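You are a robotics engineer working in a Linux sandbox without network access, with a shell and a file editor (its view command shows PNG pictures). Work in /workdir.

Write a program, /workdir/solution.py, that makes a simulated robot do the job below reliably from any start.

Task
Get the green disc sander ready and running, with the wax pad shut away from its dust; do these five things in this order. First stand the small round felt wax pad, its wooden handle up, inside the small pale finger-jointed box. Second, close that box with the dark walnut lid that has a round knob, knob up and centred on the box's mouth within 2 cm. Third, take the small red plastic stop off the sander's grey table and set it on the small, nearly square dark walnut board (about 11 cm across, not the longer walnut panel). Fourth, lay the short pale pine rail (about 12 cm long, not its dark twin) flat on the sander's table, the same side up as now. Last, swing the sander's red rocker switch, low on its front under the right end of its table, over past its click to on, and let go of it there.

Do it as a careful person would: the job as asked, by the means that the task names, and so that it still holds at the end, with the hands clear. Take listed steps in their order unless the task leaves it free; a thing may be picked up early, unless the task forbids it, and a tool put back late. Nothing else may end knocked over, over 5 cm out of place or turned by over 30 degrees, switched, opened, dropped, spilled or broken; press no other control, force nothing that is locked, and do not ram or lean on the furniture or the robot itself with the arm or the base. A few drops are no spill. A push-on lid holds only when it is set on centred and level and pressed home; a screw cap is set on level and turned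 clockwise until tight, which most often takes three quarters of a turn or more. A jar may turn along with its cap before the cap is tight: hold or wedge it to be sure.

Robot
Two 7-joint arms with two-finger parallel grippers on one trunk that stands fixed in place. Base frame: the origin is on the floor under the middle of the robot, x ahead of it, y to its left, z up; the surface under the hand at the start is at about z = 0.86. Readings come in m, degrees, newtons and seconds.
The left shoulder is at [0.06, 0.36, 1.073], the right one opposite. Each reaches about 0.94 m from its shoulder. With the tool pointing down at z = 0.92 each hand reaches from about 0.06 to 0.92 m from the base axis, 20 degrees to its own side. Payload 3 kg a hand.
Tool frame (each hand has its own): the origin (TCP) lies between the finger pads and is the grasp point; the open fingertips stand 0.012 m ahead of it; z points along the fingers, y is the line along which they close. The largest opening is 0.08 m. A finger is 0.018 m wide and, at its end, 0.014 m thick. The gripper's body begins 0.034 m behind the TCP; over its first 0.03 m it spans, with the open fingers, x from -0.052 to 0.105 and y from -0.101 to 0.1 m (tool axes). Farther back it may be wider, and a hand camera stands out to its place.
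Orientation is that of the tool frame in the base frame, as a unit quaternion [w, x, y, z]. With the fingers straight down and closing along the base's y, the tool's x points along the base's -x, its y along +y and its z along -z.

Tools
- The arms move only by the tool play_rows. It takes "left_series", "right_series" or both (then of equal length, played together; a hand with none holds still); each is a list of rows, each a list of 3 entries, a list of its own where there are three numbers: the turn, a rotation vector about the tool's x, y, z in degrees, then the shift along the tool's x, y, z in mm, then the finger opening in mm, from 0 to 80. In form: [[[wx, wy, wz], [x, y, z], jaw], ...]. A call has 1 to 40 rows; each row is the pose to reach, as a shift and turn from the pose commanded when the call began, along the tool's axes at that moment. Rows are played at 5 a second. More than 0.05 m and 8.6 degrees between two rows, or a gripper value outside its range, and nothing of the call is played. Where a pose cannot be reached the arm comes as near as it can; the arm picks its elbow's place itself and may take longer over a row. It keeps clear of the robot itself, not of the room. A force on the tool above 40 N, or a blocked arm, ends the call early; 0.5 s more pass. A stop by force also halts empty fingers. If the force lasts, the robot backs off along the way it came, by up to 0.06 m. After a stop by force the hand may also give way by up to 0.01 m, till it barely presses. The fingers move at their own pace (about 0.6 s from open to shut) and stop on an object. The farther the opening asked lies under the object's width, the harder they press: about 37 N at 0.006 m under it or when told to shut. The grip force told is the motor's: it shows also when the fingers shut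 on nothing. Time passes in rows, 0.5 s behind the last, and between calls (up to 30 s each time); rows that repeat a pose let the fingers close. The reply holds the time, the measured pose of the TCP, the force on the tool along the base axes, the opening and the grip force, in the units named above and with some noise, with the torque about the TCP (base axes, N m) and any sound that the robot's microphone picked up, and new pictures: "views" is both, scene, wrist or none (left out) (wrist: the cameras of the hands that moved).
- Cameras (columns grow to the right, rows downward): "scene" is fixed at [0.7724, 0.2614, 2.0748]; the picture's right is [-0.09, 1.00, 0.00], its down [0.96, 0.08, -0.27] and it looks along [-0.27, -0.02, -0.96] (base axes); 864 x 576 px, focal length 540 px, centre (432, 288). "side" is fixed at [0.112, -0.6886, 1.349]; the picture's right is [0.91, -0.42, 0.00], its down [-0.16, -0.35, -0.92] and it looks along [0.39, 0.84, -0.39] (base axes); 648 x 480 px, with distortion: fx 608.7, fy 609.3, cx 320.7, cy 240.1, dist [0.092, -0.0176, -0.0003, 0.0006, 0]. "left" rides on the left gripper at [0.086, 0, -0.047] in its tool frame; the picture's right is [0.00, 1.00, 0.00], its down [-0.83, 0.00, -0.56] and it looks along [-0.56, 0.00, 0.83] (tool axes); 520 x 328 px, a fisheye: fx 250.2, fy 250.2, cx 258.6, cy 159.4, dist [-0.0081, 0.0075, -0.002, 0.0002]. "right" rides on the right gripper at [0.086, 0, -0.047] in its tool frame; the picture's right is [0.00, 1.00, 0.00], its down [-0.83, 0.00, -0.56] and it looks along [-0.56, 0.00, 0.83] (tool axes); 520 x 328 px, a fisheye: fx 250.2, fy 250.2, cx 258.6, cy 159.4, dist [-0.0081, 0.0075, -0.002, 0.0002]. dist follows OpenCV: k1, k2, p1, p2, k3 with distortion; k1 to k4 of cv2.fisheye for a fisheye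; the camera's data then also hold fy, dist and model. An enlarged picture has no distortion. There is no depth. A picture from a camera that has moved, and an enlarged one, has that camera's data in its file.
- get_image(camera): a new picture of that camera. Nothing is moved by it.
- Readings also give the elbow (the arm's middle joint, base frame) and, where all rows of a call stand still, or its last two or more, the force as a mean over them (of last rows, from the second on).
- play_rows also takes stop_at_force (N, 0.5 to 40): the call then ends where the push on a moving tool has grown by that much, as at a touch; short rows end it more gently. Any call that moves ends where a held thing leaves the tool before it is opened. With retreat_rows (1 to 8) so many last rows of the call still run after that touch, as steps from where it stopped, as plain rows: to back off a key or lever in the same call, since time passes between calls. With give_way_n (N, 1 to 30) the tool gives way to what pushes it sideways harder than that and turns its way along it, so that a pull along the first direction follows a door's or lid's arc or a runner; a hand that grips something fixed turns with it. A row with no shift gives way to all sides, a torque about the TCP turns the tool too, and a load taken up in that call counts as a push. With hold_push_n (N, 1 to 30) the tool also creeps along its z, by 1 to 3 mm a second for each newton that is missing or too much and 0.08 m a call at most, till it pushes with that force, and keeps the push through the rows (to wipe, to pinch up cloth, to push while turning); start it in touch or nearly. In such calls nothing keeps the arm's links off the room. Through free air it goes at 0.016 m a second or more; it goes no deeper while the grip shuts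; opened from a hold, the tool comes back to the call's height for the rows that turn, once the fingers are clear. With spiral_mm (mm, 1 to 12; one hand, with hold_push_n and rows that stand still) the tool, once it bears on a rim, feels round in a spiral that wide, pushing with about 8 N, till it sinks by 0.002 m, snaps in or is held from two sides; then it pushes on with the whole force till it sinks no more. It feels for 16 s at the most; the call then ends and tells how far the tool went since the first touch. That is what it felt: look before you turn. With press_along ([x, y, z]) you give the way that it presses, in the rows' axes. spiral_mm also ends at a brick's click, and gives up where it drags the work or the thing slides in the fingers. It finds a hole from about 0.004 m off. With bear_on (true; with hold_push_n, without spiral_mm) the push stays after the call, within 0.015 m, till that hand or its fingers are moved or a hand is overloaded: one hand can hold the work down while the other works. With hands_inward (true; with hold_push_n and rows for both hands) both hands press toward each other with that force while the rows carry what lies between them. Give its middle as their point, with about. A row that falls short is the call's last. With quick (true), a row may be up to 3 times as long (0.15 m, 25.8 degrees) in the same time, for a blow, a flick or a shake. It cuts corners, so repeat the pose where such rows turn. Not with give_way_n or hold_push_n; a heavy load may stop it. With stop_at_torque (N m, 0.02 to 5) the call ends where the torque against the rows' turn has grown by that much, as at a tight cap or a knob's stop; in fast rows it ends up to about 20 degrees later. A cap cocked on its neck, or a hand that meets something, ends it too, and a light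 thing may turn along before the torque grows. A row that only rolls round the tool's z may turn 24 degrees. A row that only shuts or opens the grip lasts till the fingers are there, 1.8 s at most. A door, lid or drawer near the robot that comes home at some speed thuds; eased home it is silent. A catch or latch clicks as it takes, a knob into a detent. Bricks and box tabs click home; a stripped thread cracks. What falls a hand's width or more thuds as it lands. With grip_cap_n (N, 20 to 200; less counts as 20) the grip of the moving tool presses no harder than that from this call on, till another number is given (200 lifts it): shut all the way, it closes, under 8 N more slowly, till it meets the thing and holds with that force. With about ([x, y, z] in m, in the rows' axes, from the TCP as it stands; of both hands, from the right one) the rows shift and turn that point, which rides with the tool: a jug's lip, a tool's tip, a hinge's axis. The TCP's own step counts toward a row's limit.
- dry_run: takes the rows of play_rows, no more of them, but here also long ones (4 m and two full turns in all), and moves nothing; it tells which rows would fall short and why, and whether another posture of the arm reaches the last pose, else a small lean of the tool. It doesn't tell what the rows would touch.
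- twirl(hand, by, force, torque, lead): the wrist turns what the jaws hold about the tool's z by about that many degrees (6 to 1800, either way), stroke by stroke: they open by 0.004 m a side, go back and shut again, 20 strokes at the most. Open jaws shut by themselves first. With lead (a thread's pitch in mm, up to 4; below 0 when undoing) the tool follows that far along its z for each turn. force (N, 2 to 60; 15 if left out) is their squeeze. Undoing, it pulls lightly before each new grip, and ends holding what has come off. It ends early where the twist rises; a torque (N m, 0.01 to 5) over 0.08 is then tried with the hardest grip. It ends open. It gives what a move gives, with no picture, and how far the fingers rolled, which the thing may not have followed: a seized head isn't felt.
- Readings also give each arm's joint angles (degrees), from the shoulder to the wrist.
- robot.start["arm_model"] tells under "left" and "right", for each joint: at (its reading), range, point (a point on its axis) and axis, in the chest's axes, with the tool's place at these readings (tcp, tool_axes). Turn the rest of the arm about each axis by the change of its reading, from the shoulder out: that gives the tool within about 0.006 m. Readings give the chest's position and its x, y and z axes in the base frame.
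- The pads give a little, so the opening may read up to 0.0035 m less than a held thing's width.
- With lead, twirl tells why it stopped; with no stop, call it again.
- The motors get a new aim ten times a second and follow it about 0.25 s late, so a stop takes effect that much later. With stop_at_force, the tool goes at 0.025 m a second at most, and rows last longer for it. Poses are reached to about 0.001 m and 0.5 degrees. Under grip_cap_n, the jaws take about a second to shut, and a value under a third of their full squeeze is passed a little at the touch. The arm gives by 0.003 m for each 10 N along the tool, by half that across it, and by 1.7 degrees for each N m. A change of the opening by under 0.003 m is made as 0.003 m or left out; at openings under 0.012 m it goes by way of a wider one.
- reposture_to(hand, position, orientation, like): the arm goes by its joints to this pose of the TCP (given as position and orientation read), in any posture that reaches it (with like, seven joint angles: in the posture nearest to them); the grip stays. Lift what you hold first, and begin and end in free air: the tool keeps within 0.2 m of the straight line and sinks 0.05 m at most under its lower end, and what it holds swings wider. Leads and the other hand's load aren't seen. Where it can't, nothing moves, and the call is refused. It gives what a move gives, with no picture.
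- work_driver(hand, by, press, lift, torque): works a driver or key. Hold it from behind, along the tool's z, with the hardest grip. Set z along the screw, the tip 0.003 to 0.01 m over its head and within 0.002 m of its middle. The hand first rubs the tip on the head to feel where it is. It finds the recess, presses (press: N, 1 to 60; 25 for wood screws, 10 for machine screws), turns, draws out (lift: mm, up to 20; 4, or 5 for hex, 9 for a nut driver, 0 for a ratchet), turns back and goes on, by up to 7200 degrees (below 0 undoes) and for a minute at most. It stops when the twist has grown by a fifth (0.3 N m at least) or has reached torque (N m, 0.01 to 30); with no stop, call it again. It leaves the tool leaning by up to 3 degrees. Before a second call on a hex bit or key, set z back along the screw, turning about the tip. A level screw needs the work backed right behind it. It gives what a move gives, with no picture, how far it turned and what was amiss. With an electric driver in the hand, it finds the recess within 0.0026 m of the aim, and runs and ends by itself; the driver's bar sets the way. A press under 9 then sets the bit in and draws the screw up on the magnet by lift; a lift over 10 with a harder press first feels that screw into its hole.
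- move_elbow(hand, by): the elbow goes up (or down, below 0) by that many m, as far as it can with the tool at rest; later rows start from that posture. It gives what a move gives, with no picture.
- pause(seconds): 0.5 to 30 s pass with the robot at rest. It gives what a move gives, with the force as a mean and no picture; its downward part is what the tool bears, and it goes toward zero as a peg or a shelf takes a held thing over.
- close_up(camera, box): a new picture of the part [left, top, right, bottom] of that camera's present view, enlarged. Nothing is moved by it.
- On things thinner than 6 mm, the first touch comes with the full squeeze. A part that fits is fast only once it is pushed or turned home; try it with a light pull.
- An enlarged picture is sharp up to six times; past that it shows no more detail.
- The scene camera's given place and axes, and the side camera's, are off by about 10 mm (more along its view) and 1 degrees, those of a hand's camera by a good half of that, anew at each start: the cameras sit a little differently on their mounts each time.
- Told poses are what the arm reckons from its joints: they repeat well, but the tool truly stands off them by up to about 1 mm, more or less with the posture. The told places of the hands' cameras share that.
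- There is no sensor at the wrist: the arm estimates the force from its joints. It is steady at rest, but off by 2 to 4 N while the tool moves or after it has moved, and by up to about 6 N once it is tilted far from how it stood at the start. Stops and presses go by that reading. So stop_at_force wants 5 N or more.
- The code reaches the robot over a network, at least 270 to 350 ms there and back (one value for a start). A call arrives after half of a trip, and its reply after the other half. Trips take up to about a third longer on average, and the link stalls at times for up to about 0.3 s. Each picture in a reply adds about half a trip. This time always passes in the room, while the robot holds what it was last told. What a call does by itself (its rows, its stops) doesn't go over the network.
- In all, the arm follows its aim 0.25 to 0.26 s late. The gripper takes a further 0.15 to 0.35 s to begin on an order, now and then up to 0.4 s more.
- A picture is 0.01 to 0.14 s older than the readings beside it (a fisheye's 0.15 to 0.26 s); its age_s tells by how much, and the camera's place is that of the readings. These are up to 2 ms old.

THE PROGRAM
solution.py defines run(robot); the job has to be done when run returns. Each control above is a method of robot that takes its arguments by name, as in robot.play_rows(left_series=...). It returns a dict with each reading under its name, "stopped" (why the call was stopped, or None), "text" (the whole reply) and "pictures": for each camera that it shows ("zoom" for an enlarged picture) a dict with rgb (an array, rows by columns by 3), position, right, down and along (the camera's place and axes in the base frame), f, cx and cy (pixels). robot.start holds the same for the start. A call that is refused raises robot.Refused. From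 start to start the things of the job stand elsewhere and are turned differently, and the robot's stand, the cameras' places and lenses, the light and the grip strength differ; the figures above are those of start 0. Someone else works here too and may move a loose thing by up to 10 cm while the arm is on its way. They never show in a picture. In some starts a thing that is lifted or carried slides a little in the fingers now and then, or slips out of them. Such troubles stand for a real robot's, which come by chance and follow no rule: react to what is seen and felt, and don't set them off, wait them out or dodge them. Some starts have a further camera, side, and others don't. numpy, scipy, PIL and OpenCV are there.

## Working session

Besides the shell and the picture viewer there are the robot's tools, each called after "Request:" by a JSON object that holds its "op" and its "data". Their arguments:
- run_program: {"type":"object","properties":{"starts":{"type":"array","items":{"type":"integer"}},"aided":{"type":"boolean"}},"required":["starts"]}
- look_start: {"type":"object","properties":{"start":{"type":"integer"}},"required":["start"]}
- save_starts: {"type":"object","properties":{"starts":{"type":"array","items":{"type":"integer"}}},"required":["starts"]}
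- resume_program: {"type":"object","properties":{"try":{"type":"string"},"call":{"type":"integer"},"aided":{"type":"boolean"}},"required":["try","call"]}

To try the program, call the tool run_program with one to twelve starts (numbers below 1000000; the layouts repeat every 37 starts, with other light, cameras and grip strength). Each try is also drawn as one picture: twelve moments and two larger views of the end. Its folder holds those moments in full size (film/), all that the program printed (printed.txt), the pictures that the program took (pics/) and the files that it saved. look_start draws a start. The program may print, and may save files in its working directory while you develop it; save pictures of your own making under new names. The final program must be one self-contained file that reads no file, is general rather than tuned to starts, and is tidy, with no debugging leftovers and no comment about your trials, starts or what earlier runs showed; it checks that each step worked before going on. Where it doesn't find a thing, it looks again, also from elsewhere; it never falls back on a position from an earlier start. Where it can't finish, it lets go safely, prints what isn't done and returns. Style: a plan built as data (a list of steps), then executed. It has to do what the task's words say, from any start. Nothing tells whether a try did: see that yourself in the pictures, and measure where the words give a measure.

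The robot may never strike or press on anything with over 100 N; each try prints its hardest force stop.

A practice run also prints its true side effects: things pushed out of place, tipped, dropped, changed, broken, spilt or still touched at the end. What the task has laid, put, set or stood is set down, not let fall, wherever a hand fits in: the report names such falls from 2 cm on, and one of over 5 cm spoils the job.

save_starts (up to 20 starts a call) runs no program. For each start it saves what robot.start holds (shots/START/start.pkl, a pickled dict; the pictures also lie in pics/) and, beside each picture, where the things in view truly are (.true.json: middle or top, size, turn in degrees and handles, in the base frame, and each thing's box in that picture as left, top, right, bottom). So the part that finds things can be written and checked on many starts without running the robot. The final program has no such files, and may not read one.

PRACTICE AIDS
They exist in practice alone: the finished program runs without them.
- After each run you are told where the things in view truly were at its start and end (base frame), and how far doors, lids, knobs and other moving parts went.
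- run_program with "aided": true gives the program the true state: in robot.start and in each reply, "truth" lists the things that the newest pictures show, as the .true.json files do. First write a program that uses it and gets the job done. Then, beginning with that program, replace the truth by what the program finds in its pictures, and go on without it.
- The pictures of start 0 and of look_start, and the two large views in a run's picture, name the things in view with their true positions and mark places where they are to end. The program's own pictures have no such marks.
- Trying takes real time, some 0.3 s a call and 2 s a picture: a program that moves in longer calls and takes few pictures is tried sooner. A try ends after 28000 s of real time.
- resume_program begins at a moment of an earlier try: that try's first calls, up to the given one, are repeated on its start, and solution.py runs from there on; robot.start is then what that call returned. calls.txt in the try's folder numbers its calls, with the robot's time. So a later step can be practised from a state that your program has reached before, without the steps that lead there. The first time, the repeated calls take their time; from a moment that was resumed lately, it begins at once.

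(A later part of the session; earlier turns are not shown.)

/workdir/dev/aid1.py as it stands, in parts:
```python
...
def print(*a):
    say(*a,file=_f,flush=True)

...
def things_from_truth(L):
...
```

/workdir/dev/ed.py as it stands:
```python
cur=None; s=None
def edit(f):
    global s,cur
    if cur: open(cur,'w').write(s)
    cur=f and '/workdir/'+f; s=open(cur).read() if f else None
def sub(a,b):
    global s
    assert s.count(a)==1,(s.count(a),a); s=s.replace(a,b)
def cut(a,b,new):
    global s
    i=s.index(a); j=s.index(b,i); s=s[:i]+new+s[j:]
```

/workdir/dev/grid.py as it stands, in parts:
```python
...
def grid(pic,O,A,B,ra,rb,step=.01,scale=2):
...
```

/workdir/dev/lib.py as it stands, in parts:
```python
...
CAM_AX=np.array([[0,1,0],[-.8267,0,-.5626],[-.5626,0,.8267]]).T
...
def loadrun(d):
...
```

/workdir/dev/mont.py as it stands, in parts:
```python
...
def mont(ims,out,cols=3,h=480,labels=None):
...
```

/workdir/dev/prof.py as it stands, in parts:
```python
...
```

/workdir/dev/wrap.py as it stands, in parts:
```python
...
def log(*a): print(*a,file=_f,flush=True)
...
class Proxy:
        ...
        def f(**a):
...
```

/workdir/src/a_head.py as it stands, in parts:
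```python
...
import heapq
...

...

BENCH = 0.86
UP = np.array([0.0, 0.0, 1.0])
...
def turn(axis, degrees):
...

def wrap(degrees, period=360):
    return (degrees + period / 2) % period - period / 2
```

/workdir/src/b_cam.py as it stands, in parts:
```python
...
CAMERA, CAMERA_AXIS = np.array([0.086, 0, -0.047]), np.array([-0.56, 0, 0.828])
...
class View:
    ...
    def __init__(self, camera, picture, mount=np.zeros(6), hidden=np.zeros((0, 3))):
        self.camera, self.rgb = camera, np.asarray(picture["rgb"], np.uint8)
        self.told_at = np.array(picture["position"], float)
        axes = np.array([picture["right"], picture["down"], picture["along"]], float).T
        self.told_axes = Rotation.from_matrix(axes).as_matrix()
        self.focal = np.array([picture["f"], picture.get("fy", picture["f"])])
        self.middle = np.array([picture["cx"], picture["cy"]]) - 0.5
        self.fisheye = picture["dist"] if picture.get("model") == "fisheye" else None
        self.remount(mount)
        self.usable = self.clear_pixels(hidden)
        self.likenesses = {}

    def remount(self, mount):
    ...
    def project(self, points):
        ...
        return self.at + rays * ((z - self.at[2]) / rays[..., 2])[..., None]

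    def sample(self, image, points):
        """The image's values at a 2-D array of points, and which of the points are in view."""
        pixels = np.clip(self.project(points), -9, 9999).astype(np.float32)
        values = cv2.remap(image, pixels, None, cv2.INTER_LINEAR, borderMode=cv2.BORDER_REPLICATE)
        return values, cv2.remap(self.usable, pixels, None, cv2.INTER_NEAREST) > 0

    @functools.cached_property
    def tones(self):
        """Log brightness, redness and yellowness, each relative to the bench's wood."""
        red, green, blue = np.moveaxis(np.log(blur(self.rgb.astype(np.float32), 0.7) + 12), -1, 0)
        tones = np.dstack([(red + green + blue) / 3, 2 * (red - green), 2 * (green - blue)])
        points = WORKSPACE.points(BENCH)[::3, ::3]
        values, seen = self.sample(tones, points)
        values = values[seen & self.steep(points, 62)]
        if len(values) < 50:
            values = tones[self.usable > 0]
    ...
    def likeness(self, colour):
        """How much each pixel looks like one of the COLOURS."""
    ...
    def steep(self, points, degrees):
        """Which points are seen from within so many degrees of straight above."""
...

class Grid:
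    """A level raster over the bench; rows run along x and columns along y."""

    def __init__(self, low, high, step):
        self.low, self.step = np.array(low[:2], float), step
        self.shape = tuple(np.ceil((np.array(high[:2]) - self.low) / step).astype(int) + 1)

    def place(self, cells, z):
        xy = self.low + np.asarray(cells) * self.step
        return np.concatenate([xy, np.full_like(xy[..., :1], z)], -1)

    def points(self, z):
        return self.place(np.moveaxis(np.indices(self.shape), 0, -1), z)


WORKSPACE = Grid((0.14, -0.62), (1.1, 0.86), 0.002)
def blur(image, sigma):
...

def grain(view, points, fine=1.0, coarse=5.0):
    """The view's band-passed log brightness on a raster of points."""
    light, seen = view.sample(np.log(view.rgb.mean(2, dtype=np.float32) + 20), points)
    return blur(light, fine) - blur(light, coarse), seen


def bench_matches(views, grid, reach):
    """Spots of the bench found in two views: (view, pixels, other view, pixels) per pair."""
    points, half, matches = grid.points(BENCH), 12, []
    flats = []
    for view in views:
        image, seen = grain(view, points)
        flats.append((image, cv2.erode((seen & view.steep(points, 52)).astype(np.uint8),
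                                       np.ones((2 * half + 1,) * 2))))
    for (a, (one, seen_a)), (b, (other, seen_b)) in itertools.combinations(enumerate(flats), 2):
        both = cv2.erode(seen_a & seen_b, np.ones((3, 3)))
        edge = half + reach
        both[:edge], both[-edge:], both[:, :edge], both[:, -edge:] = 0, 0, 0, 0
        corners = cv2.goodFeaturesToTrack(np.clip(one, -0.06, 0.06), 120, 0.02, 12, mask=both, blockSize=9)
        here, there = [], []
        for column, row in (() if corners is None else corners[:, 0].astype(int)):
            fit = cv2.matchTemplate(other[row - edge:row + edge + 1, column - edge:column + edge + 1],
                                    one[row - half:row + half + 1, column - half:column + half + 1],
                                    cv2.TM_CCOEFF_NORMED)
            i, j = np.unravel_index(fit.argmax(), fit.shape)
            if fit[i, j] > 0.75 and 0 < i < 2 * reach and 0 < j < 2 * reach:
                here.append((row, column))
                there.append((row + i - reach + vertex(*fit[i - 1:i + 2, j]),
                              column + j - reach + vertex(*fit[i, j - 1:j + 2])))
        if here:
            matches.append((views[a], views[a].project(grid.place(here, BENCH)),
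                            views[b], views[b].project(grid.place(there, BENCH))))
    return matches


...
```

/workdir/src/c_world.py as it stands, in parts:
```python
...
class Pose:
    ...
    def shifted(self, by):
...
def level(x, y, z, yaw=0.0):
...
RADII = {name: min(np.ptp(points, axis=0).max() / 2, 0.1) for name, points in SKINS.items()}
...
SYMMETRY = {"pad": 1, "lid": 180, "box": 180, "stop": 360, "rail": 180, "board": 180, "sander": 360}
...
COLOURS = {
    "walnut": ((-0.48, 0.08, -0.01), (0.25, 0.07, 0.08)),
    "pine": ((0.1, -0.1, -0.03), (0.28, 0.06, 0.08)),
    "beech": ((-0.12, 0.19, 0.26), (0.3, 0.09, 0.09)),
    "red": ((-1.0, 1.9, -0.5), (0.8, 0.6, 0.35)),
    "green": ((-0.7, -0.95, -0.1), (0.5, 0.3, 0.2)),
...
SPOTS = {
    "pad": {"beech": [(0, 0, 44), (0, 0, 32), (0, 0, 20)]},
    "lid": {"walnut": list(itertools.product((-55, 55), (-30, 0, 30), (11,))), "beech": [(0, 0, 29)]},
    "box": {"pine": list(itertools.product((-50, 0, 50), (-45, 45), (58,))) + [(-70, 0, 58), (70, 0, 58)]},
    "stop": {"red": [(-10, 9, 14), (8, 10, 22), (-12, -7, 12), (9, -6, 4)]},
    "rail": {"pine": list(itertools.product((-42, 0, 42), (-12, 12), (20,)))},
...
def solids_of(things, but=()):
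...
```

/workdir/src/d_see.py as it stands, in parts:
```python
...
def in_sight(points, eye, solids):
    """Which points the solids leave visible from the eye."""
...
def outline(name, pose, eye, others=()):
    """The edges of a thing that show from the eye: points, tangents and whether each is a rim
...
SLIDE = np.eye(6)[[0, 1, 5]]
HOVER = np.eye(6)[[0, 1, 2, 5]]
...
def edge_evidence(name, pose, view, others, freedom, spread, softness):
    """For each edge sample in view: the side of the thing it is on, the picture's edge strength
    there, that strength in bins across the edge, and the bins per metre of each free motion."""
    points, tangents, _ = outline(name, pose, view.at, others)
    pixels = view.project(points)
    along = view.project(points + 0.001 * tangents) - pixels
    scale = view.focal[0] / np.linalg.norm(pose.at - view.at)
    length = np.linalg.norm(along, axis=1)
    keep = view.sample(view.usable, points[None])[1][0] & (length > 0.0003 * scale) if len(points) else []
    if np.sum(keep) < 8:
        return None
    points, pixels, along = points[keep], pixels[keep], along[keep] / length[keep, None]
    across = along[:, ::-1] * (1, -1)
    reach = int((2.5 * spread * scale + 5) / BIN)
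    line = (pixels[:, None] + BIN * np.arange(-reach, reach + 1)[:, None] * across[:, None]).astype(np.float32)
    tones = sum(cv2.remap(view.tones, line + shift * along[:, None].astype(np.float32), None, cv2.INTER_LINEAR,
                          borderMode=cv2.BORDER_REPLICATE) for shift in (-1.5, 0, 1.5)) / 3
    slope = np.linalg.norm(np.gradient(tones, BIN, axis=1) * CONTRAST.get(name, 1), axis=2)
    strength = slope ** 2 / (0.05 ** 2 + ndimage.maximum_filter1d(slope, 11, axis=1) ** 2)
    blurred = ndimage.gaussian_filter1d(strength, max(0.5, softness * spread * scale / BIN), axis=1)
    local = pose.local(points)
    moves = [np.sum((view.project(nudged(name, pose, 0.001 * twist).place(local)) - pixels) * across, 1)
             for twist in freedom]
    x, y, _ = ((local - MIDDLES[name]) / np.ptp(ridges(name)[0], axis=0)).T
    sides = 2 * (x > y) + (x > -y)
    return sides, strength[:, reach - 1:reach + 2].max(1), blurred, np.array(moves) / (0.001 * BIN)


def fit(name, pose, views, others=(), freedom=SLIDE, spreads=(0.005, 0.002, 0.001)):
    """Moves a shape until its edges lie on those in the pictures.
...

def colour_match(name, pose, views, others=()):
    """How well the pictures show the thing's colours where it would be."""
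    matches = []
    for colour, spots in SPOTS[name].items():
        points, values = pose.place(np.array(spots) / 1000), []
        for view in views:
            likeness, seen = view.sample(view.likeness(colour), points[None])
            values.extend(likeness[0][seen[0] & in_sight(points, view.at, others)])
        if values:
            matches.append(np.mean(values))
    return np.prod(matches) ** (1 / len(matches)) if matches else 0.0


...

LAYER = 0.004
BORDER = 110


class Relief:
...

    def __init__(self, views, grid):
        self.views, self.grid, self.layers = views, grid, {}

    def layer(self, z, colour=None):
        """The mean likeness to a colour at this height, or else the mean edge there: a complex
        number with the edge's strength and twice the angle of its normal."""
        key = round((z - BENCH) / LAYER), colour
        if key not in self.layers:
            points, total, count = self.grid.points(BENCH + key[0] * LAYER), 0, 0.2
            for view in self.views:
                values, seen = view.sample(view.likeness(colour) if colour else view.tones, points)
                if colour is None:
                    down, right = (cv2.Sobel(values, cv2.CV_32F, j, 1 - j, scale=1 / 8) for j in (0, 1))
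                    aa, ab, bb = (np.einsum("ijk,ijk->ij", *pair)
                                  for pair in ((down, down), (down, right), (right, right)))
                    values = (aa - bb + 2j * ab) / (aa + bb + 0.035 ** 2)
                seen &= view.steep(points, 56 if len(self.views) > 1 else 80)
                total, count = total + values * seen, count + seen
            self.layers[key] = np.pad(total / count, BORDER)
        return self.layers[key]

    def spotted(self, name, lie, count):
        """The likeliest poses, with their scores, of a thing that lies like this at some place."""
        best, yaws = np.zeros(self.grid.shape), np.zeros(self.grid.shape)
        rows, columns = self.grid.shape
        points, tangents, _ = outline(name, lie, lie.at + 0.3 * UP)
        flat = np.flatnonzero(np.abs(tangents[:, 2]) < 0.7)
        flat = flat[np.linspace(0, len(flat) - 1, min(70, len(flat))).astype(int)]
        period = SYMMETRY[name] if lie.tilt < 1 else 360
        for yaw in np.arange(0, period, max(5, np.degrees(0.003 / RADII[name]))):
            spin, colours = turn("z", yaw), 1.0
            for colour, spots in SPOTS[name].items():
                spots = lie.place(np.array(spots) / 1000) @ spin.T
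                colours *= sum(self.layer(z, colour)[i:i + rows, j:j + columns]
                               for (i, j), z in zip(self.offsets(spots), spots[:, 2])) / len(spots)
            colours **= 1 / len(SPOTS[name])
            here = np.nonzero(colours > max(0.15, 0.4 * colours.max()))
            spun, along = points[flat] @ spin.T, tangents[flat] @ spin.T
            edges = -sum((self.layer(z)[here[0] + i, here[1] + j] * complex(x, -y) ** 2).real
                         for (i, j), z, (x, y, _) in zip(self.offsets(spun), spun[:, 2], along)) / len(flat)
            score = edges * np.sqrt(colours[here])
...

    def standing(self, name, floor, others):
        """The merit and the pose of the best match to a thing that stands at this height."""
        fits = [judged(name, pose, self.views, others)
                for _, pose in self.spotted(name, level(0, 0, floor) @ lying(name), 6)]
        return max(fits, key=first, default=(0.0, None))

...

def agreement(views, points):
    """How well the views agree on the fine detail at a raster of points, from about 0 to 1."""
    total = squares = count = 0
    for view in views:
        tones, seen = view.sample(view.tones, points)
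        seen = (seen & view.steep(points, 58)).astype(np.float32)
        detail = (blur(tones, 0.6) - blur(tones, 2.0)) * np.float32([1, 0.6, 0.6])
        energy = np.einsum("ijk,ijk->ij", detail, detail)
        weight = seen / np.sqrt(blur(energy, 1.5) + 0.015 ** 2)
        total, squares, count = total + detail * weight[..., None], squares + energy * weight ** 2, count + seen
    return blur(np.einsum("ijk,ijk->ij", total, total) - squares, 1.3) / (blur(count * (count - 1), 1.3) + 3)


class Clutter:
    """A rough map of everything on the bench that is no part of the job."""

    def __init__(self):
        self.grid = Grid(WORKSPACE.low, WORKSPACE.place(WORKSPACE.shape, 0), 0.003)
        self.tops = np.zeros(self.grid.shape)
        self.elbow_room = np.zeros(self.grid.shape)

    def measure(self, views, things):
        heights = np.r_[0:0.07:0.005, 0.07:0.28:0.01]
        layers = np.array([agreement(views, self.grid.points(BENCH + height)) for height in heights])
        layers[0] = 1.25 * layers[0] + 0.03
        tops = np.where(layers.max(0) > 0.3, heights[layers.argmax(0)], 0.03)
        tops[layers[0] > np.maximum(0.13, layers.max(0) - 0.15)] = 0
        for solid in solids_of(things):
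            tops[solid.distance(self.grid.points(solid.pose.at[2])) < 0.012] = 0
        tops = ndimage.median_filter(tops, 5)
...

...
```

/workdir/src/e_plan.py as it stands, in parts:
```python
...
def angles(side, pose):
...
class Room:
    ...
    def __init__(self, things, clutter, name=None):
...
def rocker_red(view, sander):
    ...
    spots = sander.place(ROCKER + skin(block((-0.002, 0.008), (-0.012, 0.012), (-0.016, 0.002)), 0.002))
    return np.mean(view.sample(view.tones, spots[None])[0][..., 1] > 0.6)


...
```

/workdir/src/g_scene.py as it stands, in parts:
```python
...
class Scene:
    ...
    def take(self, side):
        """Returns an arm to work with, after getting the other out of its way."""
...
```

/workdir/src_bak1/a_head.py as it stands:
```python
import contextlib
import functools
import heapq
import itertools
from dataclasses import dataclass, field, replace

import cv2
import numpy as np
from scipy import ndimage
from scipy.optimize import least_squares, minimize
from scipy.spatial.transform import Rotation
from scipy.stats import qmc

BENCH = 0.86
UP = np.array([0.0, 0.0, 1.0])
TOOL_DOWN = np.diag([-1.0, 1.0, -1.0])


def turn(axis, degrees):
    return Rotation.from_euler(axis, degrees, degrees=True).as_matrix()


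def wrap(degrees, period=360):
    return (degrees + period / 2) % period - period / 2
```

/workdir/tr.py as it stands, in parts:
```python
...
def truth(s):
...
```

```bash
cd /workdir && python3 - <<'E'
exec(open('/workdir/dev/ed.py').read())
edit('src/b_cam.py')
sub("        self.likenesses = {}\n","")
cut("    @functools.cached_property\n    def tones","class Grid:",'''    def flat(self, image, grid, z, degrees):
        """The image laid on a grid at this height, and which cells are seen, and from within so
        many degrees of straight above. Only every eighth cell is projected."""
        rows, columns = grid.shape
        points = grid.place(np.moveaxis(np.mgrid[-4.5:rows + 8:8, -4.5:columns + 8:8], 0, -1), z)
        steepness = (self.at[2] - z) / np.linalg.norm(self.at - points, axis=-1)
        pixels, steepness = (cv2.resize(np.clip(coarse, -9999, 9999).astype(np.float32), None, fx=8, fy=8)
                             [8:8 + rows, 8:8 + columns] for coarse in (self.project(points), steepness))
        values, seen = self.at_pixels(image, pixels)
        return values, seen & (steepness > np.cos(np.radians(degrees)))

    @functools.cached_property
    def tones(self):
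        """Log brightness, redness and yellowness, each relative to the bench's wood."""
        red, green, blue = np.moveaxis(np.log(blur(self.rgb.astype(np.float32), 0.7) + 12), -1, 0)
        tones = np.dstack([(red + green + blue) / 3, 2 * (red - green), 2 * (green - blue)])
        values, seen = self.flat(tones, WORKSPACE, BENCH, 62)
        values = values[seen][::7] if seen.sum() > 500 else tones[self.usable > 0]
        wood = values[values[:, 1] + values[:, 2] > np.percentile(values[:, 1] + values[:, 2], 35)]
        return tones - np.median(wood[wood[:, 0] >= np.median(wood[:, 0])], axis=0)


''')
cut("    def sample(self","    def flat(",'''    def at_pixels(self, image, pixels):
        values = cv2.remap(image, pixels, None, cv2.INTER_LINEAR, borderMode=cv2.BORDER_REPLICATE)
        return values, cv2.remap(self.usable, pixels, None, cv2.INTER_NEAREST) > 0

    def sample(self, image, points):
        """The image's values at some points, and which of the points are in view."""
        values, seen = self.at_pixels(image, np.clip(self.project(points), -9, 9999).astype(np.float32)[None])
        return values[0], seen[0]

''')
cut("def grain(","def bench_matches(","")
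sub('''    points, half, matches = grid.points(BENCH), 12, []
    flats = []
    for view in views:
        image, seen = grain(view, points)
        flats.append((image, cv2.erode((seen & view.steep(points, 52)).astype(np.uint8),
                                       np.ones((2 * half + 1,) * 2))))
''','''    half, flats, matches = 12, [], []
    for view in views:
        light, seen = view.flat(np.log(view.rgb.mean(2, dtype=np.float32) + 20), grid, BENCH, 52)
        flats.append((blur(light, 1) - blur(light, 5), cv2.erode(np.uint8(seen), np.ones((2 * half + 1,) * 2))))
''')
edit('src/d_see.py')
sub("view.sample(view.usable, points[None])[1][0] &","view.sample(view.usable, points)[1] &")
sub('''def colour_match(''','''def likeness(tones, colour):
    """How much each of the tones looks like one of the COLOURS."""
    mean, spread = np.float32(COLOURS[colour])
    return np.exp(-0.5 * squared((tones - mean) / spread))


def colour_match(''')
sub('''            likeness, seen = view.sample(view.likeness(colour), points[None])
            values.extend(likeness[0][seen[0] & in_sight(points, view.at, others)])
''','''            tones, seen = view.sample(view.tones, points)
            values.extend(likeness(tones[seen & in_sight(points, view.at, others)], colour))
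''')
sub("LAYER = 0.004\nBORDER = 110\n","LAYER = 0.004\n")
cut("    def __init__(self, views, grid):","    def standing(",'''    def __init__(self, views, grid):
        self.views, self.grid, self.layers = views, grid, {}

    def layer(self, z, colour=None):
        """The mean likeness to a colour at this height, or else the mean edge there: a complex
        number with the edge's strength and twice the angle of its normal. It comes flattened."""
        key = round((z - BENCH) / LAYER), colour
        if key not in self.layers:
            total, count = 0, np.full(self.grid.shape, 0.2, np.float32)
            for view in self.views:
                tones, seen = view.flat(view.tones, self.grid, BENCH + key[0] * LAYER, 56)
                if colour:
                    values = likeness(tones, colour)
                else:
                    down, right = (cv2.Sobel(tones, cv2.CV_32F, j, 1 - j, scale=1 / 8) for j in (0, 1))
                    aa, bb, ab = squared(down), squared(right), np.einsum("ijk,ijk->ij", down, right)
                    values = (aa - bb + 2j * ab) / (aa + bb + 0.035 ** 2)
                total, count = total + values * seen, count + seen
            self.layers[key] = (total / count).ravel()
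        self.layers[key] = self.layers.pop(key)
        if len(self.layers) * self.layers[key].size > 13e6:
            del self.layers[next(iter(self.layers))]
        return self.layers[key]

    def spotted(self, name, lie, count):
        """The likeliest poses, with their scores, of a thing that lies like this at some place."""
        best, yaws = np.zeros((2, np.prod(self.grid.shape)))
        points, tangents, _ = outline(name, lie, lie.at + 0.3 * UP)
        flat = np.flatnonzero(np.abs(tangents[:, 2]) < 0.7)
        flat = flat[np.linspace(0, len(flat) - 1, min(70, len(flat))).astype(int)]
        period = SYMMETRY[name] if lie.tilt < 1 else 360
        for yaw in np.arange(0, period, max(5, np.degrees(0.003 / RADII[name]))):
            spin, colours = turn("z", yaw), 1.0
            for colour, spots in SPOTS[name].items():
                spots = lie.place(np.array(spots) / 1000) @ spin.T
                colours *= sum(np.roll(self.layer(z, colour), -offset)
                               for offset, z in zip(self.offsets(spots), spots[:, 2])) / len(spots)
            colours **= 1 / len(SPOTS[name])
            here = np.flatnonzero(colours > max(0.15, 0.4 * colours.max()))
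            spun, along = points[flat] @ spin.T, tangents[flat] @ spin.T
            edges = -sum((self.layer(z).take(here + offset, mode="wrap") * complex(x, -y) ** 2).real
                         for offset, z, (x, y, _) in zip(self.offsets(spun), spun[:, 2], along)) / len(flat)
            score = edges * np.sqrt(colours[here])
            yaws[here] = np.where(score > best[here], yaw, yaws[here])
            best[here] = np.maximum(score, best[here])
        best, yaws = best.reshape(self.grid.shape), yaws.reshape(self.grid.shape)
        peaks = np.argwhere((best > 0) & (best == ndimage.maximum_filter(best, 9)))
        peaks = sorted(map(tuple, peaks), key=lambda cell: -best[cell])[:count]
        return [(best[cell], level(*self.grid.place(cell, 0), yaws[cell]) @ lie) for cell in peaks]

    def offsets(self, points):
        return np.round(points[:, :2] / self.grid.step).astype(int) @ (self.grid.shape[1], 1)

''')
cut("def agreement(","class Clutter",'''def agreement(views, grid, z):
    """How well the views agree on the fine detail at this height, from about 0 to 1."""
    total = squares = count = 0
    for view in views:
        tones, seen = view.flat(view.tones, grid, z, 58)
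        detail = (blur(tones, 0.6) - blur(tones, 2.0)) * np.float32([1, 0.6, 0.6])
        detail *= (seen / np.sqrt(blur(squared(detail), 1.5) + 0.015 ** 2))[..., None]
        total, squares, count = total + detail, squares + squared(detail), count + np.float32(seen)
    return blur(squared(total) - squares, 1.3) / (blur(count * (count - 1), 1.3) + 3)


''')
sub("agreement(views, self.grid.points(BENCH + height))","agreement(views, self.grid, BENCH + height)")
edit('src/a_head.py')
sub("def wrap(",'''def squared(vectors):
    return np.einsum("...i,...i", vectors, vectors)


def wrap(''')
edit('src/e_plan.py')
sub("view.sample(view.tones, spots[None])[0][..., 1]","view.sample(view.tones, spots)[0][:, 1]")
edit(None)
E
python3 dev/prof.py runs/012_start17 | cut -c1-110 | grep -v '^$' | head -18
cat > dev/p8.py <<'E'
exec(open('/workdir/dev/lib.py').read()); exec(open('/workdir/dev/p1.py').read().split('\n',1)[1].split("if __name__")[0])
ims=[]
for d in sorted(glob.glob('/workdir/runs/012*')):
    if not os.path.exists(d+'/log.pkl'): continue
    L=loadrun(d); s=int(d.split('start')[1]); th=things_from_truth(truth(s))
    for l in L:
        th.update(l['things'])
        if l['tag']!='over_lid': continue
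        v=l['view']; A=v.told_axes@CAM_AX.T; hand=Pose(v.told_at-A@CAMERA,A); t=time.time()
        F=[fit('lid',th['lid'].shifted([.001,0,z]),[v],[],HOVER,(.003,.0015,.001)) for z in (.007,.004,.001,-.002,-.005)]
        lid,q1=max(F,key=lambda f:f[1]); ot=solids_of(th|{'lid':lid},['box'])
        box,q2=fit('box',th['box'].shifted([-.001,.002,0]),[v],ot,SLIDE,(.003,.0015,.001))
        e1=(lid.at-th['lid'].at)*1000; e2=(box.at-th['box'].at)*1000
        print(s,angles(l['cam'],hand).round()[:2],[round(float(f[1]),2) for f in F],f'| {q2:.2f} {(e1-e2).round(1)} {wrap(lid.yaw-th["lid"].yaw-box.yaw+th["box"].yaw,180):.1f}',round(colour_match('box',box,[v],ot),2),round(time.time()-t,1))
        if s in(22,23,26): ims+=[v.rgb[:,:,::-1].copy()]
mont(ims[:3],'/workdir/pics/a.png',3,300)
E
python3 dev/p8.py
```

```text
146
cal 9.7 173
sander 0.7 12.9 246
box 0.67 14.7 251
lid 0.62 16.1 264
board 0.52 17.0 269
rail 0.7 18.0 273
pad 0.53 19.1 281
stop 0.7 20.8 302
clutter 24.1 322 28.388377301000002
         5264665 function calls (5262458 primitive calls) in 24.116 seconds
   Ordered by: internal time
   List reduced from 409 to 9 due to restriction <9>
   ncalls  tottime  percall  cumtime  percall filename:lineno(function)
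    23152    3.076    0.000    3.076    0.000 {matchTemplate}
     2878    2.576    0.001    2.576    0.001 {built-in method numpy._core._multiarray_umath.c_einsum}
     9882    1.999    0.000    1.999    0.000 {remap}
  1079435    1.542    0.000    1.542    0.000 /workdir/src/b_cam.py:91(<genexpr>)
17 [ -1. -10.] [0.81, 0.83, 0.81, 0.83, 0.8] | 0.49 [ 0.4 -0.7  1.5] 0.1 0.24 0.1
18 [15. 10.] [0.48, 0.69, 0.74, 0.74, 0.75] | 0.70 [-0.2  0.4  0.4] -0.6 0.32 0.1
19 [-0. -0.] [0.52, 0.55, 0.71, 0.71, 0.71] | 0.69 [ 0.7 -0.  -1. ] -0.1 0.35 0.1
22 [-0.  0.] [0.5, 0.74, 0.75, 0.75, 0.75] | 0.65 [-0.2  1.4  0.8] -0.0 0.38 0.1
23 [-0.  0.] [0.52, 0.76, 0.75, 0.5, 0.76] | 0.71 [ 0.6 -0.2  0.6] 0.3 0.03 0.1
24 [-0. -0.] [0.8, 0.8, 0.79, 0.8, 0.8] | 0.66 [ 0.2  0.7 -0.9] 0.3 0.22 0.1
26 [ 0. 10.] [0.47, 0.75, 0.75, 0.75, 0.74] | 0.58 [-0.4  0.2 -0.3] -0.4 0.88 0.1
```

View /workdir/pics/a.png

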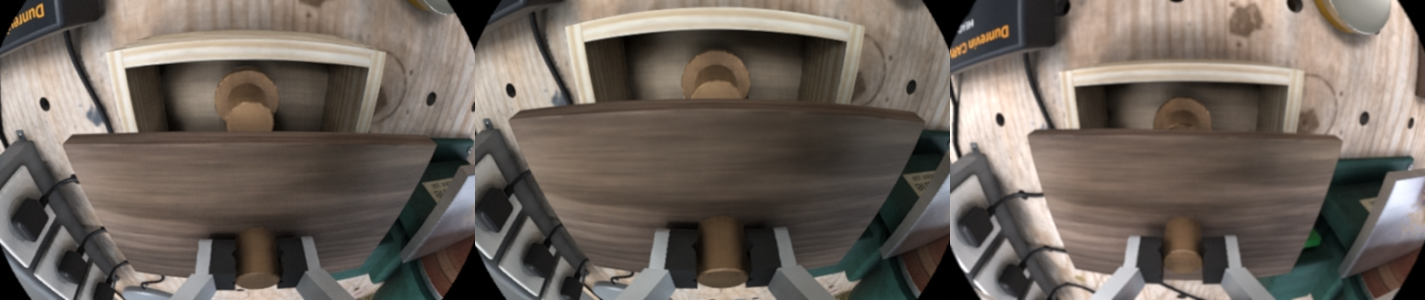

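```bash
cd /workdir; wc src/*.py dev/wrap.py; cat src/a_head.py src/b_cam.py
```

```text
   35    90   756 src/a_head.py
  224  1222 10743 src/b_cam.py
  165   873  6784 src/c_world.py
  304  1998 16195 src/d_see.py
  442  2577 19806 src/e_plan.py
   97   459  4510 src/f_arm.py
  131   653  5844 src/g_scene.py
  189   704  7840 src/h_job.py
   80   293  4812 dev/wrap.py
 1667  8869 77290 total
import contextlib
import functools
import heapq
import itertools
from collections.abc import Callable
from dataclasses import dataclass, field, replace

import cv2
import numpy as np
from scipy import ndimage
from scipy.linalg import null_space
from scipy.optimize import least_squares, minimize
from scipy.spatial.transform import Rotation
from scipy.stats import qmc

BENCH = 0.86
UP = np.array([0.0, 0.0, 1.0])
TOOL_DOWN = np.diag([-1.0, 1.0, -1.0])


def turn(axis, degrees):
    return Rotation.from_euler(axis, degrees, degrees=True).as_matrix()


def first(pair):
    return pair[0]


def squared(vectors):
    return np.einsum("...i,...i", vectors, vectors)


def wrap(degrees, period=360):
    return (degrees + period / 2) % period - period / 2


# ---------------------------------------------------------------- the hand's shape

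def block(x, y, z):
    """The eight corners of an axis-aligned block."""
    return np.array(list(itertools.product(x, y, z)), float).reshape(2, 2, 2, 3)


def taper(x0, y0, z0, x1, y1, z1):
    """The eight corners of a block whose cross-section changes along z."""
    return np.concatenate([block(x0, y0, (z0, z0))[:, :, :1], block(x1, y1, (z1, z1))[:, :, :1]], 2)


def skin(corners, step=0.006):
    """Points that cover the faces of an eight-cornered solid."""
    grid, outer = corners, False
    for axis in range(3):
        count = int(np.ceil(np.linalg.norm(np.diff(corners, axis=axis), axis=-1).max() / step)) + 1
        share = np.linspace(0, 1, max(count, 2)).reshape([-1 if a == axis else 1 for a in range(4)])
        grid = np.take(grid, [0], axis) * (1 - share) + np.take(grid, [1], axis) * share
        outer = outer | (share == 0) | (share == 1)
    return grid[outer[..., 0]]


def finger_parts(opening):
    parts = []
    for side in (-1, 1):
        tip, root = side * (opening / 2 + np.array([[0, 0.014], [0.012, 0.026]]))
        parts += [block((-0.009, 0.009), tip, (-0.008, 0.012)),
                  taper((-0.009, 0.009), tip, -0.008, (-0.0105, 0.0105), root, -0.022),
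                  block((-0.0105, 0.0105), root, (-0.034, -0.022))]
    return parts


PALM_PARTS = [
    taper((-0.019, 0.019), (-0.093, 0.093), -0.034, (-0.022, 0.022), (-0.102, 0.102), -0.044),
    taper((-0.022, 0.022), (-0.102, 0.102), -0.044, (-0.031, 0.031), (-0.104, 0.104), -0.104),
    block((-0.053, -0.028), (-0.017, 0.017), (-0.085, -0.042)),
    block((-0.014, 0.014), (-0.014, 0.014), (-0.014, 0.014)) @ turn("y", 34) + (0.091, 0, -0.061),
    block((-0.03, 0.03), (-0.006, 0.006), (-0.006, 0.006)) @ turn("y", 28) + (0.055, 0, -0.082),
    block((-0.04, 0.04), (-0.095, 0.095), (-0.15, -0.104)),
]
PALM = np.concatenate([skin(part, 0.008) for part in PALM_PARTS])
PALM_FACE = skin(PALM_PARTS[0])
CAMERA, CAMERA_AXIS = np.array([0.086, 0, -0.047]), np.array([-0.56, 0, 0.828])
OPEN, SHUT = 0.08, 0.0


@functools.cache
def finger_skin(opening):
    return np.concatenate([skin(part, 0.005) for part in finger_parts(opening)])


def hand_skin(opening):
    return np.concatenate([PALM, finger_skin(opening)])


# ---------------------------------------------------------------- cameras

class View:
    """A picture with its camera's model. `mount` corrects the camera's told pose, and
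    `hidden` holds points on what blocks the view (the camera's own hand)."""

    def __init__(self, camera, picture, mount=np.zeros(6), hidden=np.zeros((0, 3))):
        self.camera, self.rgb = camera, np.asarray(picture["rgb"], np.uint8)
        self.told_at = np.array(picture["position"], float)
        axes = np.array([picture["right"], picture["down"], picture["along"]], float).T
        self.told_axes = Rotation.from_matrix(axes).as_matrix()
        self.focal = np.array([picture["f"], picture.get("fy", picture["f"])])
        self.middle = np.array([picture["cx"], picture["cy"]]) - 0.5
        self.fisheye = picture["dist"] if picture.get("model") == "fisheye" else None
        self.remount(mount)
        self.usable = self.clear_pixels(hidden)

    def remount(self, mount):
        self.at = self.told_at + self.told_axes @ mount[:3]
        self.axes = self.told_axes @ Rotation.from_rotvec(mount[3:]).as_matrix()

    def clear_pixels(self, hidden):
        usable = np.ones(self.rgb.shape[:2], np.uint8)
        if self.fisheye is not None:
            rows, columns = np.indices(usable.shape)
            usable[np.hypot(columns - self.middle[0], rows - self.middle[1]) > self.focal[0]] = 0
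        hidden = hidden[(hidden - self.at) @ self.axes[:, 2] > 0.02]
        radii = self.focal[0] * 0.006 / np.linalg.norm(hidden - self.at, axis=1)
        for (column, row), radius in zip(self.project(hidden).astype(int).tolist(), radii):
            cv2.circle(usable, (column, row), int(radius), 0, -1)
        return cv2.erode(usable, np.ones((3, 3)), borderValue=0, borderType=cv2.BORDER_CONSTANT)

    def bend(self, angle):
        return angle * (1 + sum(k * angle ** (2 * i + 2) for i, k in enumerate(self.fisheye)))

    def project(self, points):
        local = (np.asarray(points) - self.at) @ self.axes
        if self.fisheye is None:
            scale = 1 / np.maximum(local[..., 2], 1e-4)
        else:
            radius = np.hypot(local[..., 0], local[..., 1]) + 1e-12
            scale = self.bend(np.arctan2(radius, local[..., 2])) / radius
        return local[..., :2] * scale[..., None] * self.focal + self.middle

    def rays(self, pixels):
        flat = (np.asarray(pixels, float) - self.middle) / self.focal
        if self.fisheye is not None:
            radius = np.linalg.norm(flat, axis=-1, keepdims=True) + 1e-12
            angle = radius
            for _ in range(3):
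                angle = angle + radius - self.bend(angle)
            flat = flat / radius * np.tan(np.minimum(angle, 1.5))
        return np.concatenate([flat, np.ones_like(flat[..., :1])], -1) @ self.axes.T

    def on_plane(self, pixels, z):
        rays = self.rays(pixels)
        return self.at + rays * ((z - self.at[2]) / rays[..., 2])[..., None]

    def at_pixels(self, image, pixels):
        values = cv2.remap(image, pixels, None, cv2.INTER_LINEAR, borderMode=cv2.BORDER_REPLICATE)
        return values, cv2.remap(self.usable, pixels, None, cv2.INTER_NEAREST) > 0

    def sample(self, image, points):
        """The image's values at some points, and which of the points are in view."""
        values, seen = self.at_pixels(image, np.clip(self.project(points), -9, 9999).astype(np.float32)[None])
        return values[0], seen[0]

    def flat(self, image, grid, z, degrees):
        """The image laid on a grid at this height, and which cells are seen, and from within so
        many degrees of straight above. Only every eighth cell is projected."""
        rows, columns = grid.shape
        points = grid.place(np.moveaxis(np.mgrid[-4.5:rows + 8:8, -4.5:columns + 8:8], 0, -1), z)
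        steepness = (self.at[2] - z) / np.linalg.norm(self.at - points, axis=-1)
        pixels, steepness = (cv2.resize(np.clip(coarse, -9999, 9999).astype(np.float32), None, fx=8, fy=8)
                             [8:8 + rows, 8:8 + columns] for coarse in (self.project(points), steepness))
        values, seen = self.at_pixels(image, pixels)
        return values, seen & (steepness > np.cos(np.radians(degrees)))

    def tones(self):
        """Log brightness, redness and yellowness, each relative to the bench's wood."""
        red, green, blue = np.moveaxis(np.log(blur(self.rgb.astype(np.float32), 0.7) + 12), -1, 0)
        tones = np.dstack([(red + green + blue) / 3, 2 * (red - green), 2 * (green - blue)])
        values, seen = self.flat(tones, WORKSPACE, BENCH, 62)
        values = values[seen][::7] if seen.sum() > 500 else tones[self.usable > 0]
        wood = values[values[:, 1] + values[:, 2] > np.percentile(values[:, 1] + values[:, 2], 35)]
        return tones - np.median(wood[wood[:, 0] >= np.median(wood[:, 0])], axis=0)


class Grid:
    """A level raster over the bench; rows run along x and columns along y."""

    def __init__(self, low, high, step):
        self.low, self.step = np.array(low[:2], float), step
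        self.shape = tuple(np.ceil((np.array(high[:2]) - self.low) / step).astype(int) + 1)

    def place(self, cells, z):
        xy = self.low + np.asarray(cells) * self.step
        return np.concatenate([xy, np.full_like(xy[..., :1], z)], -1)

    def points(self, z):
        return self.place(np.moveaxis(np.indices(self.shape), 0, -1), z)


WORKSPACE = Grid((0.14, -0.62), (1.1, 0.86), 0.002)


def blur(image, sigma):
    return cv2.GaussianBlur(image, (0, 0), sigma)


def bench_matches(views, grid, reach):
    """Spots of the bench found in two views: (view, pixels, other view, pixels) per pair."""
    half, flats, matches = 12, [], []
    for view in views:
        light, seen = view.flat(np.log(view.rgb.mean(2, dtype=np.float32) + 20), grid, BENCH, 52)
        flats.append((blur(light, 1) - blur(light, 5), cv2.erode(np.uint8(seen), np.ones((2 * half + 1,) * 2))))
    for (a, (one, seen_a)), (b, (other, seen_b)) in itertools.combinations(enumerate(flats), 2):
        both = cv2.erode(seen_a & seen_b, np.ones((3, 3)))
        edge = half + reach
        both[:edge], both[-edge:], both[:, :edge], both[:, -edge:] = 0, 0, 0, 0
        corners = cv2.goodFeaturesToTrack(np.clip(one, -0.06, 0.06), 120, 0.02, 12, mask=both, blockSize=9)
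        here, there = [], []
        for column, row in (() if corners is None else corners[:, 0].astype(int)):
            fit = cv2.matchTemplate(other[row - edge:row + edge + 1, column - edge:column + edge + 1],
                                    one[row - half:row + half + 1, column - half:column + half + 1],
                                    cv2.TM_CCOEFF_NORMED)
            i, j = np.unravel_index(fit.argmax(), fit.shape)
            if fit[i, j] > 0.75 and 0 < i < 2 * reach and 0 < j < 2 * reach:
                here.append((row, column))
                there.append((row + i - reach + vertex(*fit[i - 1:i + 2, j]),
                              column + j - reach + vertex(*fit[i, j - 1:j + 2])))
        if here:
            matches.append((views[a], views[a].project(grid.place(here, BENCH)),
                            views[b], views[b].project(grid.place(there, BENCH))))
    return matches


def vertex(before, peak, after):
    """Where the parabola through three neighbouring samples peaks."""
    return 0.5 * (before - after) / np.minimum(before - 2 * peak + after, -1e-9)


def calibrate(views, grid):
    """The corrections of the cameras' mounts that make all views agree on the bench's grain."""
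    cameras = sorted({view.camera for view in views})
    spread = np.tile([0.006] * 3 + [0.012] * 3, len(cameras))

    def mounts(values):
        found = dict(zip(cameras, (values * spread).reshape(-1, 6)))
        for view in views:
            view.remount(found[view.camera])
        return found

    def misfit(values):
        mounts(values)
        gaps = np.concatenate([a.on_plane(p, BENCH) - b.on_plane(q, BENCH) for a, p, b, q in matches])
        return np.r_[gaps[:, :2].ravel() / scale, 0.3 * values]

    values = np.zeros(len(spread))
    for reach, scales in ((26, (0.01, 0.003)), (6, (0.0015,)), (3, (0.0007,))):
        mounts(values)
        matches = bench_matches(views, grid, reach)
        for scale in scales if matches else ():
            values = least_squares(misfit, values, loss="cauchy", max_nfev=25).x
    return mounts(values)
```

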